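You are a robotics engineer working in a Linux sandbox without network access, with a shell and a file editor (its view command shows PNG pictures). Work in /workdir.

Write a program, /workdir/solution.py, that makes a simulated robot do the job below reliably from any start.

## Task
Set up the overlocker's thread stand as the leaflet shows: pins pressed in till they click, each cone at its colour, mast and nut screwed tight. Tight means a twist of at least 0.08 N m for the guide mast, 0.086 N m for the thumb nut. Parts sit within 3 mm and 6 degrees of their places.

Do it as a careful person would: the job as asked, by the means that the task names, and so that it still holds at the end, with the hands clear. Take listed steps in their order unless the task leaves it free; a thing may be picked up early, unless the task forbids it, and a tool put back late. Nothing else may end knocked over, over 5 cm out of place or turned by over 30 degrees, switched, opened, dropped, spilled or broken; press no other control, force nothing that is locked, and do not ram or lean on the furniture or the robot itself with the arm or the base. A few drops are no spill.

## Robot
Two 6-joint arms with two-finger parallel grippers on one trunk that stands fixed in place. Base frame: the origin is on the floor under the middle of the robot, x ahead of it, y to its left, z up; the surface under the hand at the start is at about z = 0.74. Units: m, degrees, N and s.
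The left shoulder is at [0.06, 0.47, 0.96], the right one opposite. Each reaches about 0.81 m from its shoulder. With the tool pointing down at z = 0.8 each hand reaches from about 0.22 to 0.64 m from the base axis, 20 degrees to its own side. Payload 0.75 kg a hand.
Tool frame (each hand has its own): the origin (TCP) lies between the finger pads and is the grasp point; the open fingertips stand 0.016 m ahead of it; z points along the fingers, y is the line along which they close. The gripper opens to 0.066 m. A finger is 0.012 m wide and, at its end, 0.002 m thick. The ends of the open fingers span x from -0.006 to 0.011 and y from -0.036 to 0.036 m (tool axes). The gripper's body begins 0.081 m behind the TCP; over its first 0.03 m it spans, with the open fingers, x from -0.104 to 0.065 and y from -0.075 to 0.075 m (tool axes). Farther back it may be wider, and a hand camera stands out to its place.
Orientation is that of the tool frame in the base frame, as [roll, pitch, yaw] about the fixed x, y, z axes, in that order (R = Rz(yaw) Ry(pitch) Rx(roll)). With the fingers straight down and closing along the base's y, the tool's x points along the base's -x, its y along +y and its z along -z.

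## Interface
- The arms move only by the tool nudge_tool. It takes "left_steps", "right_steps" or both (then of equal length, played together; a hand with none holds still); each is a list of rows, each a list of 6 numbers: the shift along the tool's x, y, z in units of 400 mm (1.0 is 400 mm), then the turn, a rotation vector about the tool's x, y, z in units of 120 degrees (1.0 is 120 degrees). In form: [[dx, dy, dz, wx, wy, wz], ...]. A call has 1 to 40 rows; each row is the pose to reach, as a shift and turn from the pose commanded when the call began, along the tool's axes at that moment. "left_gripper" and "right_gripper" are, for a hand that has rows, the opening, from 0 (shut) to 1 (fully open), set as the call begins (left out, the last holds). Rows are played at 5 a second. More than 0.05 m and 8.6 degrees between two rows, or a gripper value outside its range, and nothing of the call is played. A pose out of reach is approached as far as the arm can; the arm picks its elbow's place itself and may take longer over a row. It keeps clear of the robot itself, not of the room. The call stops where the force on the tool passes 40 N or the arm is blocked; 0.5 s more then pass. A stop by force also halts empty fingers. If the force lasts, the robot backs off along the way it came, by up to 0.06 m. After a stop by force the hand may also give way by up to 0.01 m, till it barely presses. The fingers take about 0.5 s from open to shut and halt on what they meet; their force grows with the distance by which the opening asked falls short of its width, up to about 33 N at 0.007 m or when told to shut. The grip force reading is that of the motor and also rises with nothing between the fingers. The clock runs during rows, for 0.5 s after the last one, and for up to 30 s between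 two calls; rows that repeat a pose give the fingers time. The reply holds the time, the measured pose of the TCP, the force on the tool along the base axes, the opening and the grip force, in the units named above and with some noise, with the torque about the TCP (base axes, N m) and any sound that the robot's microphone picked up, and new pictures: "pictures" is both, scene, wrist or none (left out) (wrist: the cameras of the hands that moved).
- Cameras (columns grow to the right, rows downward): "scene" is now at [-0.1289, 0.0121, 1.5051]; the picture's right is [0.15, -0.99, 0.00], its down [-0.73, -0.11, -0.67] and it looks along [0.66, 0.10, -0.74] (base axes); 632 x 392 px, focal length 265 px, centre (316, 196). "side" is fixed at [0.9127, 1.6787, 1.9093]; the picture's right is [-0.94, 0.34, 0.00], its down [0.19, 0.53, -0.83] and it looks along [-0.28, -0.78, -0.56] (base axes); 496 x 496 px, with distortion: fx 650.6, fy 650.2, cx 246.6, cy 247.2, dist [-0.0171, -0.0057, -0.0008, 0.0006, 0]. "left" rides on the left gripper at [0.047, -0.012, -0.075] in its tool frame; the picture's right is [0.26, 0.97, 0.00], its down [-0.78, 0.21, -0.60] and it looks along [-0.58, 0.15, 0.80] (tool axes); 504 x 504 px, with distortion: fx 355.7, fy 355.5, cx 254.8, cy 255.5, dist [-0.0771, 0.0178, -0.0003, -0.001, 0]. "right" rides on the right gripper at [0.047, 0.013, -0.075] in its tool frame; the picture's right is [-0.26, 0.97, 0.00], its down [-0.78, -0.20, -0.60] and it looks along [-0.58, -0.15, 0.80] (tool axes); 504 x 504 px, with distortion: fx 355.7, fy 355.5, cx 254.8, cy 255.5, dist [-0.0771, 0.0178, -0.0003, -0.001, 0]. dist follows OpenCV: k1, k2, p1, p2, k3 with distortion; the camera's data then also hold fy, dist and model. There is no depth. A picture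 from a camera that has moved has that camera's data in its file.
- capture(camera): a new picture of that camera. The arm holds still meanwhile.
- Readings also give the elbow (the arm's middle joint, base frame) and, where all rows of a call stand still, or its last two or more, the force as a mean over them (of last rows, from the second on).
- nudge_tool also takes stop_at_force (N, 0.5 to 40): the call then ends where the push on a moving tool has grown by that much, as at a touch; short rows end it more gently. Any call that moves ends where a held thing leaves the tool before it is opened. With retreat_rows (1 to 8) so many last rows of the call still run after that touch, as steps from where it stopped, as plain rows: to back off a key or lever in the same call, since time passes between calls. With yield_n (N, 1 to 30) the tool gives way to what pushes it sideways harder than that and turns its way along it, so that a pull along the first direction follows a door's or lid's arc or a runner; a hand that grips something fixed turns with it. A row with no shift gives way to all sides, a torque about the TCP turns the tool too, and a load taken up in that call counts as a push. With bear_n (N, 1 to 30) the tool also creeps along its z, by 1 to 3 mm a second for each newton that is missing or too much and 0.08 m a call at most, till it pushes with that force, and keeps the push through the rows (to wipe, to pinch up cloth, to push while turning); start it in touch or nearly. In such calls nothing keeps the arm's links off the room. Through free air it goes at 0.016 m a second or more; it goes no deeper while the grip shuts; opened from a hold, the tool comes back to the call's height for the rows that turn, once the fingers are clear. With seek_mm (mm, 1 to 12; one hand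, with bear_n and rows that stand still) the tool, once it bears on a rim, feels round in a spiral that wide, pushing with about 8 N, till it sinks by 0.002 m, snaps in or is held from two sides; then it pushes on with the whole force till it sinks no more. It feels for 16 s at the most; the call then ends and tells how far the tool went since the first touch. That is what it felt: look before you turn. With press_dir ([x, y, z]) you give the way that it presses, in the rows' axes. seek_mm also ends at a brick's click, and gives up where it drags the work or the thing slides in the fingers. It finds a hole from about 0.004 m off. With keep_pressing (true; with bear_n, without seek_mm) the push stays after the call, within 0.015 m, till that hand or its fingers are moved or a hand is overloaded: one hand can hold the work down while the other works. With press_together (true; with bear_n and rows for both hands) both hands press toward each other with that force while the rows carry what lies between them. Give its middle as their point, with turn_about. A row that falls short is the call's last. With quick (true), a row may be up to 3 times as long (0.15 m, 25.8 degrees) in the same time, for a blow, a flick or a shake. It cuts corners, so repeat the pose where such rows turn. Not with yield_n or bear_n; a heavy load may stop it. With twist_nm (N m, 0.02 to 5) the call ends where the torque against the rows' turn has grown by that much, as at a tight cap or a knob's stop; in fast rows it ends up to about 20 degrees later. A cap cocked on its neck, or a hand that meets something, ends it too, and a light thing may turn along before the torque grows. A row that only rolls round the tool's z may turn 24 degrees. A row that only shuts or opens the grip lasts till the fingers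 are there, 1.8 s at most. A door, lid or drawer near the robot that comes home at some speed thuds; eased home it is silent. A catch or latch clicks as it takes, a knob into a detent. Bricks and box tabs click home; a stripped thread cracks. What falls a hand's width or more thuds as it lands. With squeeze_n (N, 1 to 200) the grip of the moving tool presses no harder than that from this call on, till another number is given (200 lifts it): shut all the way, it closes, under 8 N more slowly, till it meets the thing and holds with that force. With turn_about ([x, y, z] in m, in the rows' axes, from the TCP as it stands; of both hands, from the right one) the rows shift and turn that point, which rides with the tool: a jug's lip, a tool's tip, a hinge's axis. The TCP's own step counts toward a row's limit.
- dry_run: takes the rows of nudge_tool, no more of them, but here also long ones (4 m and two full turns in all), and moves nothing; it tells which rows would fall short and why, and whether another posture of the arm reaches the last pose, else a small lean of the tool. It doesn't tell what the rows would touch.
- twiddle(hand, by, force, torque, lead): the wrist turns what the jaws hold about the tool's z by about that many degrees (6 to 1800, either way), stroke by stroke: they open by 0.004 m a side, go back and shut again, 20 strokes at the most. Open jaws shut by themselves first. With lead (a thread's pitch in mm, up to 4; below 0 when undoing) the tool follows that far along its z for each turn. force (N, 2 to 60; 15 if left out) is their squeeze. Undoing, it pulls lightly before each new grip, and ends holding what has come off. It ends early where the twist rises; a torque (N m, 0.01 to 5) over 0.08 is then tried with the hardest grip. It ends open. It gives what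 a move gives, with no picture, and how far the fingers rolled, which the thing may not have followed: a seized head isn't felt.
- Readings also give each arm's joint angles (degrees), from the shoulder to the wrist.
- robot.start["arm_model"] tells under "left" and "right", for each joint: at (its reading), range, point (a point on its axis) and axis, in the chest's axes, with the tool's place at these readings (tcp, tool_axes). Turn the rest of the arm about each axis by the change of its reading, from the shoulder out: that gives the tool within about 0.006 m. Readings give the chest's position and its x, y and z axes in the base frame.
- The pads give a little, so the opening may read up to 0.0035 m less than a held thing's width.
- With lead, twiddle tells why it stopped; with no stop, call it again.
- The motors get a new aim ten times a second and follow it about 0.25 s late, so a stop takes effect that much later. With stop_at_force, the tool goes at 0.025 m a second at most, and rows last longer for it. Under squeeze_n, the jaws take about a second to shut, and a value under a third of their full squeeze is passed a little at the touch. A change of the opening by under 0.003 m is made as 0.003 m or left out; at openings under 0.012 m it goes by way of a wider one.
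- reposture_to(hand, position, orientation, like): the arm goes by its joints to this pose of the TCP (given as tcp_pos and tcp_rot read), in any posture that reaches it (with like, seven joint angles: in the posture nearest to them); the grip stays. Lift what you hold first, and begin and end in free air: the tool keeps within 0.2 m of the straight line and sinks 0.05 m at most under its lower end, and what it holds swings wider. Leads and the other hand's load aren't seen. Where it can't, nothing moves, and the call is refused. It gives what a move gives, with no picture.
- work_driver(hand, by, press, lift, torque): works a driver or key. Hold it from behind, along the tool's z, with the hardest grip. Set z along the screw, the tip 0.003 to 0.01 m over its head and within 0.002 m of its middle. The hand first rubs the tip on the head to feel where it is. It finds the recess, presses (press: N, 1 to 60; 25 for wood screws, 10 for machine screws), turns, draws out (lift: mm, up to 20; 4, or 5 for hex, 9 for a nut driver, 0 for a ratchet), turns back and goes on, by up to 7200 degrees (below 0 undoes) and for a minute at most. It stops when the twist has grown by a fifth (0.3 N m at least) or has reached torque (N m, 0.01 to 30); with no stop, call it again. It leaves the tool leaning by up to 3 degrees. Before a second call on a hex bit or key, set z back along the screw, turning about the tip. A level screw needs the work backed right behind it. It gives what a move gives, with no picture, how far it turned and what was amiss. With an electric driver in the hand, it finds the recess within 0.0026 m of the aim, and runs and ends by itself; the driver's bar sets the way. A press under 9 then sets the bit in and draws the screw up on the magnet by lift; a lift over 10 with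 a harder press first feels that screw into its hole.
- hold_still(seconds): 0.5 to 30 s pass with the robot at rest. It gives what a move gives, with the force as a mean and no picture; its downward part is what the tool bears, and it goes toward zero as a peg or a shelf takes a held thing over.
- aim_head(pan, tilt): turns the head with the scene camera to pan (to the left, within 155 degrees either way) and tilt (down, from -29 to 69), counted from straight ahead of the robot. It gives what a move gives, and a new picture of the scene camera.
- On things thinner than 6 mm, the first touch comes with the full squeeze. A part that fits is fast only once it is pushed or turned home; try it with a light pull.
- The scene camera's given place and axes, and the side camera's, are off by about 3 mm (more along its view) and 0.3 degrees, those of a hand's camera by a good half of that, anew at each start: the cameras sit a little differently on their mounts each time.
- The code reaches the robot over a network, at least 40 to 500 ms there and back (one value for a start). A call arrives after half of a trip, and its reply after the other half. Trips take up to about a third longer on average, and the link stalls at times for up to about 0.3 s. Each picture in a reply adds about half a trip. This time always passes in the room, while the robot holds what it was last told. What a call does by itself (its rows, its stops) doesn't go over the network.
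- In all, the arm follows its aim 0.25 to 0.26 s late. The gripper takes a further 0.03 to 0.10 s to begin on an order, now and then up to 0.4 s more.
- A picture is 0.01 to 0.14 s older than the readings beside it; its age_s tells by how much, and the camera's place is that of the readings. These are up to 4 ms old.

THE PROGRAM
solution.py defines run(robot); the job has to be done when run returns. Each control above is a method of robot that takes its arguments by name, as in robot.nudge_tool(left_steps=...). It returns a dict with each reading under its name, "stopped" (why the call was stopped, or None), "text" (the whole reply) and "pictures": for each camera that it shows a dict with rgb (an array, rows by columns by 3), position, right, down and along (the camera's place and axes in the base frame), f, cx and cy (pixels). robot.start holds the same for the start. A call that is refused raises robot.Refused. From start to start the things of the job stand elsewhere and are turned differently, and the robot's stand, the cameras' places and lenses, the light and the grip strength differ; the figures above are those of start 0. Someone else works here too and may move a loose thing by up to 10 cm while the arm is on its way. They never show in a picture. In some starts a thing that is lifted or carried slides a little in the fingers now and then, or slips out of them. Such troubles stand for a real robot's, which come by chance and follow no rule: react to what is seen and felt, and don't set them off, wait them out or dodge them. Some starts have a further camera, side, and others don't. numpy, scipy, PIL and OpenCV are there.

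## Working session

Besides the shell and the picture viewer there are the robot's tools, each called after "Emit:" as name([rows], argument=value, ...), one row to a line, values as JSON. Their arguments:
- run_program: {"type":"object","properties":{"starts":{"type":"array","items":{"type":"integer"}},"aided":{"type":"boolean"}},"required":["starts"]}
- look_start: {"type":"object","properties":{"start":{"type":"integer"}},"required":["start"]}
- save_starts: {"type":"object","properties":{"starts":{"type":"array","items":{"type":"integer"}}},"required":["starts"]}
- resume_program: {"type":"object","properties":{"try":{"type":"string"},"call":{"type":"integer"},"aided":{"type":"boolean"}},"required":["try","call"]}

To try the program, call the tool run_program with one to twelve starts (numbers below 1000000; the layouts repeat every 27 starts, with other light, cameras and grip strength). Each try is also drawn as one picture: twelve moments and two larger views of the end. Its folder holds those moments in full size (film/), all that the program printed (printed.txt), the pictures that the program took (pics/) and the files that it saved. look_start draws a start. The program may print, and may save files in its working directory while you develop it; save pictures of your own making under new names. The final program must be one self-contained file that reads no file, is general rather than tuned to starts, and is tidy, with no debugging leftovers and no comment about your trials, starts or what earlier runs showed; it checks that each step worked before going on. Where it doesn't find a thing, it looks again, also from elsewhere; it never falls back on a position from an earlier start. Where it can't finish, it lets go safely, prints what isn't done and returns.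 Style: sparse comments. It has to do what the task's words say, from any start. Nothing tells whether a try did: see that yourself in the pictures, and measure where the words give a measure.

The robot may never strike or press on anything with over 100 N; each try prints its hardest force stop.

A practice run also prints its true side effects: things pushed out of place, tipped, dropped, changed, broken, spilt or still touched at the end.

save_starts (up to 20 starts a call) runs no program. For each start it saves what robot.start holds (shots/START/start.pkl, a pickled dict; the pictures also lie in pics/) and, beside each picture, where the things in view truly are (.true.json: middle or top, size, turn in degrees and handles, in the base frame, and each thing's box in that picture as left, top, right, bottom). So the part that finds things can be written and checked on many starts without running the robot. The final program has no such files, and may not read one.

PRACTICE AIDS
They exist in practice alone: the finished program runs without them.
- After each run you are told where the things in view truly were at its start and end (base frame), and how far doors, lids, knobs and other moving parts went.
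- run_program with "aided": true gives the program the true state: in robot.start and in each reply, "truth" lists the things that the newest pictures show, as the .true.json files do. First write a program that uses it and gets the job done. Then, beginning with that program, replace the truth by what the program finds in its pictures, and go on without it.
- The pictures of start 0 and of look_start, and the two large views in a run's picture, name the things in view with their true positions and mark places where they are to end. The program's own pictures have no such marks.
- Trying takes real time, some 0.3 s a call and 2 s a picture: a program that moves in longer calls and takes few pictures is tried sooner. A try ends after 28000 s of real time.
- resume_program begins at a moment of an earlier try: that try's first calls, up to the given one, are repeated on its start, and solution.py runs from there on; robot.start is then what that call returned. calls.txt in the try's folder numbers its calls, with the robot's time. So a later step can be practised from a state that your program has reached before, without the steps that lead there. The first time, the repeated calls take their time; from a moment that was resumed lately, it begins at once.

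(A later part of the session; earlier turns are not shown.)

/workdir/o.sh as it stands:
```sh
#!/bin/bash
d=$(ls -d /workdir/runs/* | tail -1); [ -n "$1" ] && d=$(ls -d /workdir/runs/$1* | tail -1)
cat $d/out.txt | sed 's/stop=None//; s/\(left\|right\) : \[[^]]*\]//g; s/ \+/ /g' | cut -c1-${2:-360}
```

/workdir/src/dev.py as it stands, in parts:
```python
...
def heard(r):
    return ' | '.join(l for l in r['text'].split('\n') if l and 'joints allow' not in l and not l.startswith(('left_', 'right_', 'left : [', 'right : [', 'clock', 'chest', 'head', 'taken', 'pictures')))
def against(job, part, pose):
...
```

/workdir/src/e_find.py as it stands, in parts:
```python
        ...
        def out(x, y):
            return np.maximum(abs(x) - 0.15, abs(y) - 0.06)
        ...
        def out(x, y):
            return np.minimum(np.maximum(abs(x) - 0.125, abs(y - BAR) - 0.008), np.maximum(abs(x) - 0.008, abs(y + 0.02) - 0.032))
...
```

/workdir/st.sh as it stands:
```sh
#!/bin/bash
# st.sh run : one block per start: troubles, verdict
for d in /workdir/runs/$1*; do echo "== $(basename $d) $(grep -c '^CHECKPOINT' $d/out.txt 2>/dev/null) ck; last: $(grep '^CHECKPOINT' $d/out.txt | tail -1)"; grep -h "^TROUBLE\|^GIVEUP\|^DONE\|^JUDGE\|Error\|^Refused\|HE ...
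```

```bash
cd /workdir && sed -i "s/'joints allow' not in l and/'joints allow' not in l and 'stops so far' not in l and/" src/dev.py && cat > oo.sh <<'E'
#!/bin/bash
# oo.sh run [width] [extra grep-out] : out.txt without creep lines
/workdir/o.sh $1 600 | sed 's/stops so far: [0-9]*\(, the hardest at [0-9]* N\)\?\( | \)\?//; s/; the commanded pose is now the measured one//; s/ (the readings are from after the stop)//' | grep -v "creep\|kept\|HEARD [0-9]* *$${3:+\|$3}" | sed 's/np.float64//g; s/array//g' | cut -c1-${2:-200}
E
sed -i 's/HEARD \[0-9\]\* \*\$\${3/HEARD [0-9]* *\\$${3/' oo.sh
sed -i 's#grep -h "^TROUBLE#sed "s/stops so far: [0-9]*\\(, the hardest at [0-9]* N\\)\\?\\( | \\)\\?//; s/; the commanded.*//" $d/out.txt | grep -v "HEARD [0-9]* *$" | grep -h "^TROUBLE#; s#HEARD" $d/out.txt#HEARD"#' st.sh; ./st.sh 032 200 12; ./oo.sh 032_start25 170 "anchor\|stock" | head -30
```

```text
== 032_start0 12 ck; last: CHECKPOINT holder4 483 870.0
    HEARD 43 stopped in row 2 (left hand): the force on the tool passed its limit at 40 N (the readings are from after the stop)
    HEARD 257 heard: snap | 
    HEARD 296 heard: snap | 
    HEARD 330 heard: snap | 
TROUBLE put cone 1 of 4 in its place : the yellow cone is not where it was @ mount/fetch/set_aside/pick 486
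TROUBLE put cone 1 of 4 in its place : the base is not to be seen @ recover/look_round/fix_base 537
TROUBLE put cone 1 of 4 in its place : the base is not to be seen @ recover/look_round/fix_base 588
GIVEUP
JUDGE h1,1,0/0 h1,-0,0/0 h0,1,0/0 h0,-0,0/0 m1,0,0/0 c342,276,-21/0 c219,-32,-21/0 c379,-31,-21/0 c248,111,-21/0 p1,1,0/1 p0,1,0/1 p1,-0,5/1 p1,1,0/1 g-304,24,-211/11y-3 n318,-186,-230/0
== 032_start13 3 ck; last: CHECKPOINT mast1 247 483.2
    HEARD 74 stopped in row 2 (left hand): the arm was blocked
    HEARD 106 stopped in row 2 (left hand): the arm was blocked
    HEARD 171 stopped in row 2 (left hand): the arm was blocked
TROUBLE put mast 1 of 1 in its place : the mast is not where it was @ mount/fetch/pick 190
TROUBLE screw the mast tight : a place is out of reach @ screw/move/route 248
TROUBLE screw the mast tight : a place is out of reach @ screw/move/route 275
TROUBLE screw the mast tight : a place is out of reach @ screw/move/route 301
GIVEUP
JUDGE h16,-276,-18/0 h1,-193,-18/0 h4,633,-18/0 h79,310,-18/0 m-1,-1,4/0 c3,491,-21/0 c0,196,-21/0 c-13,467,-21/0 c5,295,-21/0 p-82,-281,2/0 p-71,-243,2/0 p-61,-204,2/0 p-50,-166,2/0 g-53,-257,-206/0y
== 032_start25 2 ck; last: CHECKPOINT shift 31 56.0
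    HEARD 47 stopped in row 6 (left hand): the held thing left the tool
TROUBLE put mast 1 of 1 in its place : the arm was stopped on its way @ mount/thread/bring/move 47
TROUBLE put mast 1 of 1 in its place : the mast has slipped out of the fingers @ mount/thread/bring/check_hold 64
TROUBLE put mast 1 of 1 in its place : a mast is not to be seen @ mount/fetch 91
GIVEUP
JUDGE h-98,-145,-18/0 h29,157,-18/0 h29,-118,-18/0 h55,-97,-18/0 m-401,-76,-105/83 c245,129,-21/0 c140,80,-21/0 c319,-4,-21/0 c125,204,-21/0 p-312,153,2/0 p-272,148,2/0 p-233,142,2/0 p-192,138,2/0 g-3
== 032_start9 3 ck; last: CHECKPOINT mast1 415 645.0
    HEARD 113 stopped in row 2 (right hand): the arm was blocked
    HEARD 146 stopped in row 2 (right hand): the arm was blocked
    HEARD 185 stopped in row 2 (right hand): the arm was blocked
    HEARD 215 stopped in row 2 (right hand): the arm was blocked
TROUBLE put mast 1 of 1 in its place : the mast won't go into its place @ mount/thread 379
TROUBLE screw the mast tight : a place is out of reach @ screw/move/route 416
TROUBLE screw the mast tight : a place is out of reach @ screw/move/route 443
TROUBLE screw the mast tight : a place is out of reach @ screw/move/route 469
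GIVEUP
JUDGE h-403,202,-18/0 h-310,162,-18/0 h28,-161,-18/0 h140,-120,-18/0 m0,-1,4/0 c218,205,-21/0 c138,-12,-21/0 c282,-106,-21/0 c211,96,-21/0 p-260,272,2/0 p-222,258,2/0 p-184,242,2/0 p-147,228,2/0 g-369
STEP find the parts
sight ['l', 'r', 'l', 'l'] [0. 0. 0.1 0.1] [373.48 129.75 740. ] -91.82777102579323
sight ['l', 'r', 'l', 'l', 'r', 'l', 'r', 'l', 'r', 'l', 'r'] [0.2 0.2 0.2 0.1 0.2 0.2 0.1 0.1 0.2 0.2 0.7] [372.07 129.42 740. ] -91.90923245614026
CHECKPOINT look 31 56.0
STEP bring the base into reach
shift 0.2 [] [] 56.0
CHECKPOINT shift 31 56.0
STEP put mast 1 of 1 in its place
fetch mast 0 [1.3] 56.0
pick mast left tilt 35 (132, (0.68), ([ 0.02, -1.21, -0.18]), 'T:-1.0,0.3,z-0.0,tilt0/0.7')
 gripped 0.0122 22.6 [ 0.17 0.23 -0.18]
 HEARD 47 stopped in row 6 (left hand): the held thing left the tool
TROUBLE put mast 1 of 1 in its place : the arm was stopped on its way @ mount/thread/bring/move 47
sight ['r', 'r', 'r'] [0.2 0.2 0.2 0.1 0.2 0.2 0.2 0.1 0.2 0.2 0.8 0.1 0.2 0.2] [371.94 129.43 740. ] -91.91449492073815
STEP put mast 1 of 1 in its place
TROUBLE put mast 1 of 1 in its place : the mast has slipped out of the fingers @ mount/thread/bring/check_hold 64
sight ['l', 'r', 'l', 'l', 'r', 'l', 'r'] [0.3 0.1 0.2 0.1 0.2 0.3 0.2 0.2 0.2 0.3 0.9 0.1 0.3 0.2 0.3 0.2 0.5 0.3 0.3 0.2 0.4] [372.01 129.51 740. ] -91.904835573232
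STEP put mast 1 of 1 in its place
TROUBLE put mast 1 of 1 in its place : a mast is not to be seen @ mount/fetch 91
GIVEUP
JUDGE h-98,-145,-18/0 h29,157,-18/0 h29,-118,-18/0 h55,-97,-18/0 m-401,-76,-105/83 c245,129,-21/0 c140,80,-21/0 c319,-4,-21/0 c125,204,-21/0 p-312,153,2/0 p-272,148,2/0 p
```

```bash
cd /workdir && ./oo.sh 032_start0 150 "anchor\|stock\|held\|gripped\|STEP\|CHECKP" | head -150
```

```text
sight ['l', 'r', 'l', 'r', 'l', 'l', 'r'] [0.1 0.4 0. 0.4 0.1 0.1 0. ] [416.15 88.94 740. ] -88.49580268449748
sight ['l', 'r', 'l', 'r', 'l', 'l', 'l', 'r', 'l', 'r', 'l', 'r', 'l', 'r'] [0.1 1.1 0.1 0.3 0.6 0.4 0.2 0. 0.3 0.1 0.2 0.4 0.8 0.3] [416.33 89.82 74
shift 13.0 0.0 [] 52.6
drag 0.3 left [-0.04 0.05 -0. ] 5
 base 91 1.0 [ 0.02 0.25 0.43 -0.29 0.02 1.12]
 haul [-3.85 4.96 -0.19] [ 23. -26.2 -1.5] 0.0054
 HEARD 43 stopped in row 2 (left hand): the force on the tool passed its limit at 40 N
sight ['l', 'r', 'l', 'r', 'l', 'r'] [0. 1.1 0.1 0.3 0.8 0.5 0.2 0.2 0.6 0.2 0.3 0.6 0.7 0.2 0.4 0.1 0.2 0.2 0.5 0.4] [407.13 98.51 740. ] -87.1771862
shift 8.2 0.0 [] 108.7
drag 0.2 left [-0.03 0.04 -0. ] 1
 base 47 0.94 [-0.22 0.5 0.33 0.1 0.03 1.2 ]
 haul [-3.58 4.78 0.16] [ 21.7 -22.5 -3. ] 0.0054
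 haul [-0.82 3.19 0.18] [ 21.5 -23.2 -3.6] 0.0054
 haul [1.75 0.67 0.72] [ 15.9 -17.9 0.1] 0.0054
 haul [1.52 1.23 1.44] [ 20.9 -23.9 -0.4] 0.0054
 haul [1.69 0.57 1.67] [ 19.5 -24.3 -1.5] 0.0054
 haul [ 2.48 -0.71 2.19] [ 18.6 -22.3 -0.1] 0.0054
sight ['r', 'l', 'r', 'l', 'r'] [0. 1.2 0.1 0.3 0.8 0.5 0.3 0.2 0.6 0.4 0.4 0.4 0.8 0.2 0.2 0. 0.4 0.2 0.6 0.5 0.2 0.7 0.2 0.6 0.2] [372.92 135.49 740
sight ['r', 'l', 'r', 'l', 'r', 'l', 'r', 'r', 'l', 'r'] [0. 1.5 0.1 0.2 0.9 0.6 0.2 0.5 0.8 0.4 0.4 0.3 0.8 0.3 0.2 0. 0.3 0.1 0.5 0.5 0.2 0.7 0.2 0.
shift 0.0 [] [] 192.1
fetch mast 0 [1.0] 192.1
pick mast left tilt 35 (144, (0.77), ([1.13, 1.25, 0.11]), 'T:0.3,-0.7,z-0.4,tilt0/0.3')
 try 0 [-0.13 0.55 -5.24] [0.2 0. 2.9]
 left mast T:0.4,-0.8,z4.0,tilt0/0.0
 stroke 0 [ 2.67 2.54 21.95] 0.0207 0.0207 0.05 -150 [-0.21 -0.15 -2.01] False
 T:0.4,-0.8,z3.0,tilt0/0.0 [-85.0, -73.0]
 stroke 1 [-1.44 0.3 -2.03] 0.0207 0.0207 0.04 -149 [-0.54 -0.01 -3.01] False
 T:0.4,-0.8,z3.0,tilt0/0.0 [-85.0, -11.0]
 stroke 2 [-1.04 -0.56 -3.58] 0.0207 0.0207 0.02 -150 [ 0.05 0.17 -4.21] False
 T:0.4,-0.8,z2.0,tilt0/0.0 [-85.0, 49.0]
 stroke 3 [-1.36 -0.21 -4.15] 0.0207 0.0207 0.05 -149 [-0.23 0.23 -5. ] False
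 T:0.4,-0.8,z1.0,tilt0/0.0 [-85.0, 110.0]
 HEARD 163 stopped in row 26 (left hand): the torque grew by the amount asked
 stroke 4 [-0.68 -0.95 -5.45] 0.0207 0.0207 0.38 -97 [ 0.04 0.3 -5.97] True
 T:0.4,-0.8,z0.0,tilt0/0.0 [-85.0, -132.0]
fetch pin 0 [1.1] 339.0
pick pin left tilt 25 (62, (0.85), ([1.12, 0.75, 0.32]), 'T:0.3,-2.2,z-0.6,tilt0/0.3')
 try 0 [ 1.22 -0.91 -0.55] [ 3.2 -0.3 6.4]
 try 1 [ 0.37 -0.23 -3.59] [ 1.3 -0.3 5.1]
 press 3 [ 0.31 -0.19 7.4 ] [-8.8 6. 3.8] 
 press 6 [ 0.27 -0.35 6.5 ] [-0.8 1.5 8.5] 
 press 9 [-0.19 -0.3 6.09] [-6.3 5.1 10.2] 
 press 12 [-0.08 -0.93 5.56] [-4.1 2.8 15.4] 
 press 15 [-0.23 -0.75 5.01] [-1.3 2. 20.6] 
 press 18 [-1.46 -0.26 2.36] [-1.2 0.1 20.2] 
 press 21 [-1.12 -0.2 0.18] [ 1.4 -0.4 20.7] 
 left pin T:0.9,-0.7,z5.0,tilt0/0.0
fetch pin 1 [0.8] 423.1
pick pin left tilt 25 (60, (0.82), ([1.12, 0.3 , 0.57]), 'T:0.7,-1.8,z-0.9,tilt0/0.2')
 try 0 [ 0.25 -0.28 -4.26] [ 2.7 -0.3 7.4]
 press 3 [ 0.13 -0.42 7.78] [ 1.3 -0.3 8.6] 
 press 6 [-0.73 0.42 4.9 ] [-1.2 1.8 10.4] 
 HEARD 257 heard: snap | 
 press 9 [-1.62 1.53 2.03] [ 0.1 1.4 12.7] heard: snap | 
 left pin T:-0.1,0.6,z0.0,tilt2/0.0
fetch pin 2 [1.1] 484.1
pick pin left tilt 25 (60, (0.83), ([-0.16, 0.59, 0.69]), 'T:1.3,-1.3,z-0.8,tilt0/0.2')
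 try 0 [ 1.15 -0.94 -3.57] [ 1.2 -3.2 6.2]
 press 3 [0.15 0.01 6.68] [-3.8 6.9 4.3] 
 press 6 [-0.01 0.46 5.23] [-3.5 4.5 9.7] 
 press 9 [-1.24 0.8 3.8 ] [-3.3 5.2 12.2] 
 HEARD 296 heard: snap | 
 press 12 [-2.31 1.97 -0.52] [ 1.3 -2.4 16.3] heard: snap | 
 left pin T:-1.2,-0.1,z0.0,tilt2/0.0
fetch pin 3 [0.6] 551.4
pick pin left tilt 25 (57, (0.78), ([-1.46, 1.44, 0.11]), 'T:2.1,-1.3,z0.0,tilt0/0.1')
 try 0 [ 0.42 -0.28 -3.46] [-0.4 1.9 3.7]
 press 3 [0.16 0.62 6.09] [ 0.5 -3.2 6.7] 
 press 6 [-1.51 2.2 1.47] [-4. 7.5 7.6] 
 HEARD 330 heard: snap | 
 press 9 [-1.28 2.79 -0.46] [-0.8 -1.8 15.3] heard: snap | 
 left pin T:-1.2,0.2,z0.0,tilt2/0.0
fetch holder 1 [2.4] 613.1
pick holder left tilt 15 (53, (0.82), ([ 0.39, 0.53, -0.07]), 'T:-1.0,0.2,z-0.2,tilt0/0.0')
 lean 0.3 67 0.83 [0.17 0.21] [-0.5 -0.31] T:0.1,-0.8,z0.0,tilt1/0.6
 try 0 [ 4.31 -2.15 0.33] [-2.8 3.8 14.1]
 lean 0.3 58 0.81 [0.18 0.21] [0.45 0.74] T:0.3,-0.1,z-0.0,tilt1/0.9
 try 1 [ 0.52 -0.16 -5.12] [ 0.9 -2.2 5.4]
 down [0.1 0.23 1. ] [-1.5 2.9 2.2]
 left holder T:-0.1,-0.4,z0.0,tilt0/0.0
fetch holder 2 [2.4] 695.4
pick holder left tilt 5 (59, (0.91), ([0.26, 0.6 , 0.34]), 'T:-0.2,-0.7,z-0.3,tilt0/0.0')
 lean inf 28 0.82 [0.99 0.35] [-0.56 -0.85] T:0.5,-0.6,z0.0,tilt1/1.0
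 try 0 [ 0.26 -0.4 -3.84] [ 0.8 -1.7 3.8]
 down [0.91 0.71 3.12] [-0.9 -1.6 3.6]
 left holder T:0.8,-0.1,z0.0,tilt0/0.0
fetch holder 0 [0.9] 746.3
pick holder left tilt 25 (60, (0.9), ([0.56, 0.3 , 0.46]), 'T:-1.2,-1.6,z-1.0,tilt0/0.0')
 lean 0.6 59 0.78 [0.34 0.22] [ 0.16 -0.12] T:1.0,-0.6,z5.0,tilt0/0.2
 try 0 [-0.36 0.86 -3.74] [-6.1 2. 2.2]
 down [-1.37 -0.28 2.16] [-0.4 1.7 3.2]
 left holder T:-0.1,-0.7,z0.0,tilt0/0.0
fetch holder 3 [1.0] 806.8
pick holder left tilt 15 (58, (0.88), ([ 0.22, -0.1 , 0.19]), 'T:1.3,0.2,z-0.2,tilt0/0.0')
 lean 1.4 54 0.87 [0.23 0.25] [-0.23 -0.8 ] T:-0.6,-0.9,z-0.0,tilt1/0.8
 try 0 [-0.16 -0.32 -4.47] [ 1.2 -0.8 3.5]
 down [ 1.27 -0.23 2.85] [ 1.3 -4.8 3.9]
 left holder T:0.8,-0.8,z0.0,tilt0/0.0
fetch cone 0 [19.3] 870.0
aside yellow cone 0.5 right [0.26 0.05 0.74]
pick yellow cone right tilt 25 (2, (0.02), ([ 4.12, -5.75, -0.02]), 'T:48.2,-36.8,z-2.0,tilt0/0.0')
TROUBLE put cone 1 of 4 in its place : the yellow cone is not where it was @ mount/fetch/set_aside/pick 486
TROUBLE put cone 1 of 4 in its place : the base is not to be seen @ recover/look_round/fix_base 537
TROUBLE put cone 1 of 4 in its place : the base is not to be seen @ recover/look_round/fix_base 588
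GIVEUP
JUDGE h1,1,0/0 h1,-0,0/0 h0,1,0/0 h0,-0,0/0 m1,0,0/0 c342,276,-21/0 c219,-32,-21/0 c379,-31,-21/0 c248,111,-21/0 p1,1,0/1 p0,1,0/1 p1,-0,5/1 p1,1,0/1 
```

```bash
cd /workdir && ls && wc -l src/*.py
```

```text
bak
build.sh
o.sh
oo.sh
pics
runs
shots
solution.py
src
st.sh
start0
tools
v
  118 src/a_geom.py
  199 src/b_arm.py
  217 src/c_view.py
  118 src/d_parts.py
   72 src/dev.py
  161 src/e_find.py
  182 src/f_plan.py
   88 src/g_hands.py
  247 src/h_room.py
  241 src/i_handle.py
  168 src/j_job.py
 1811 total
```

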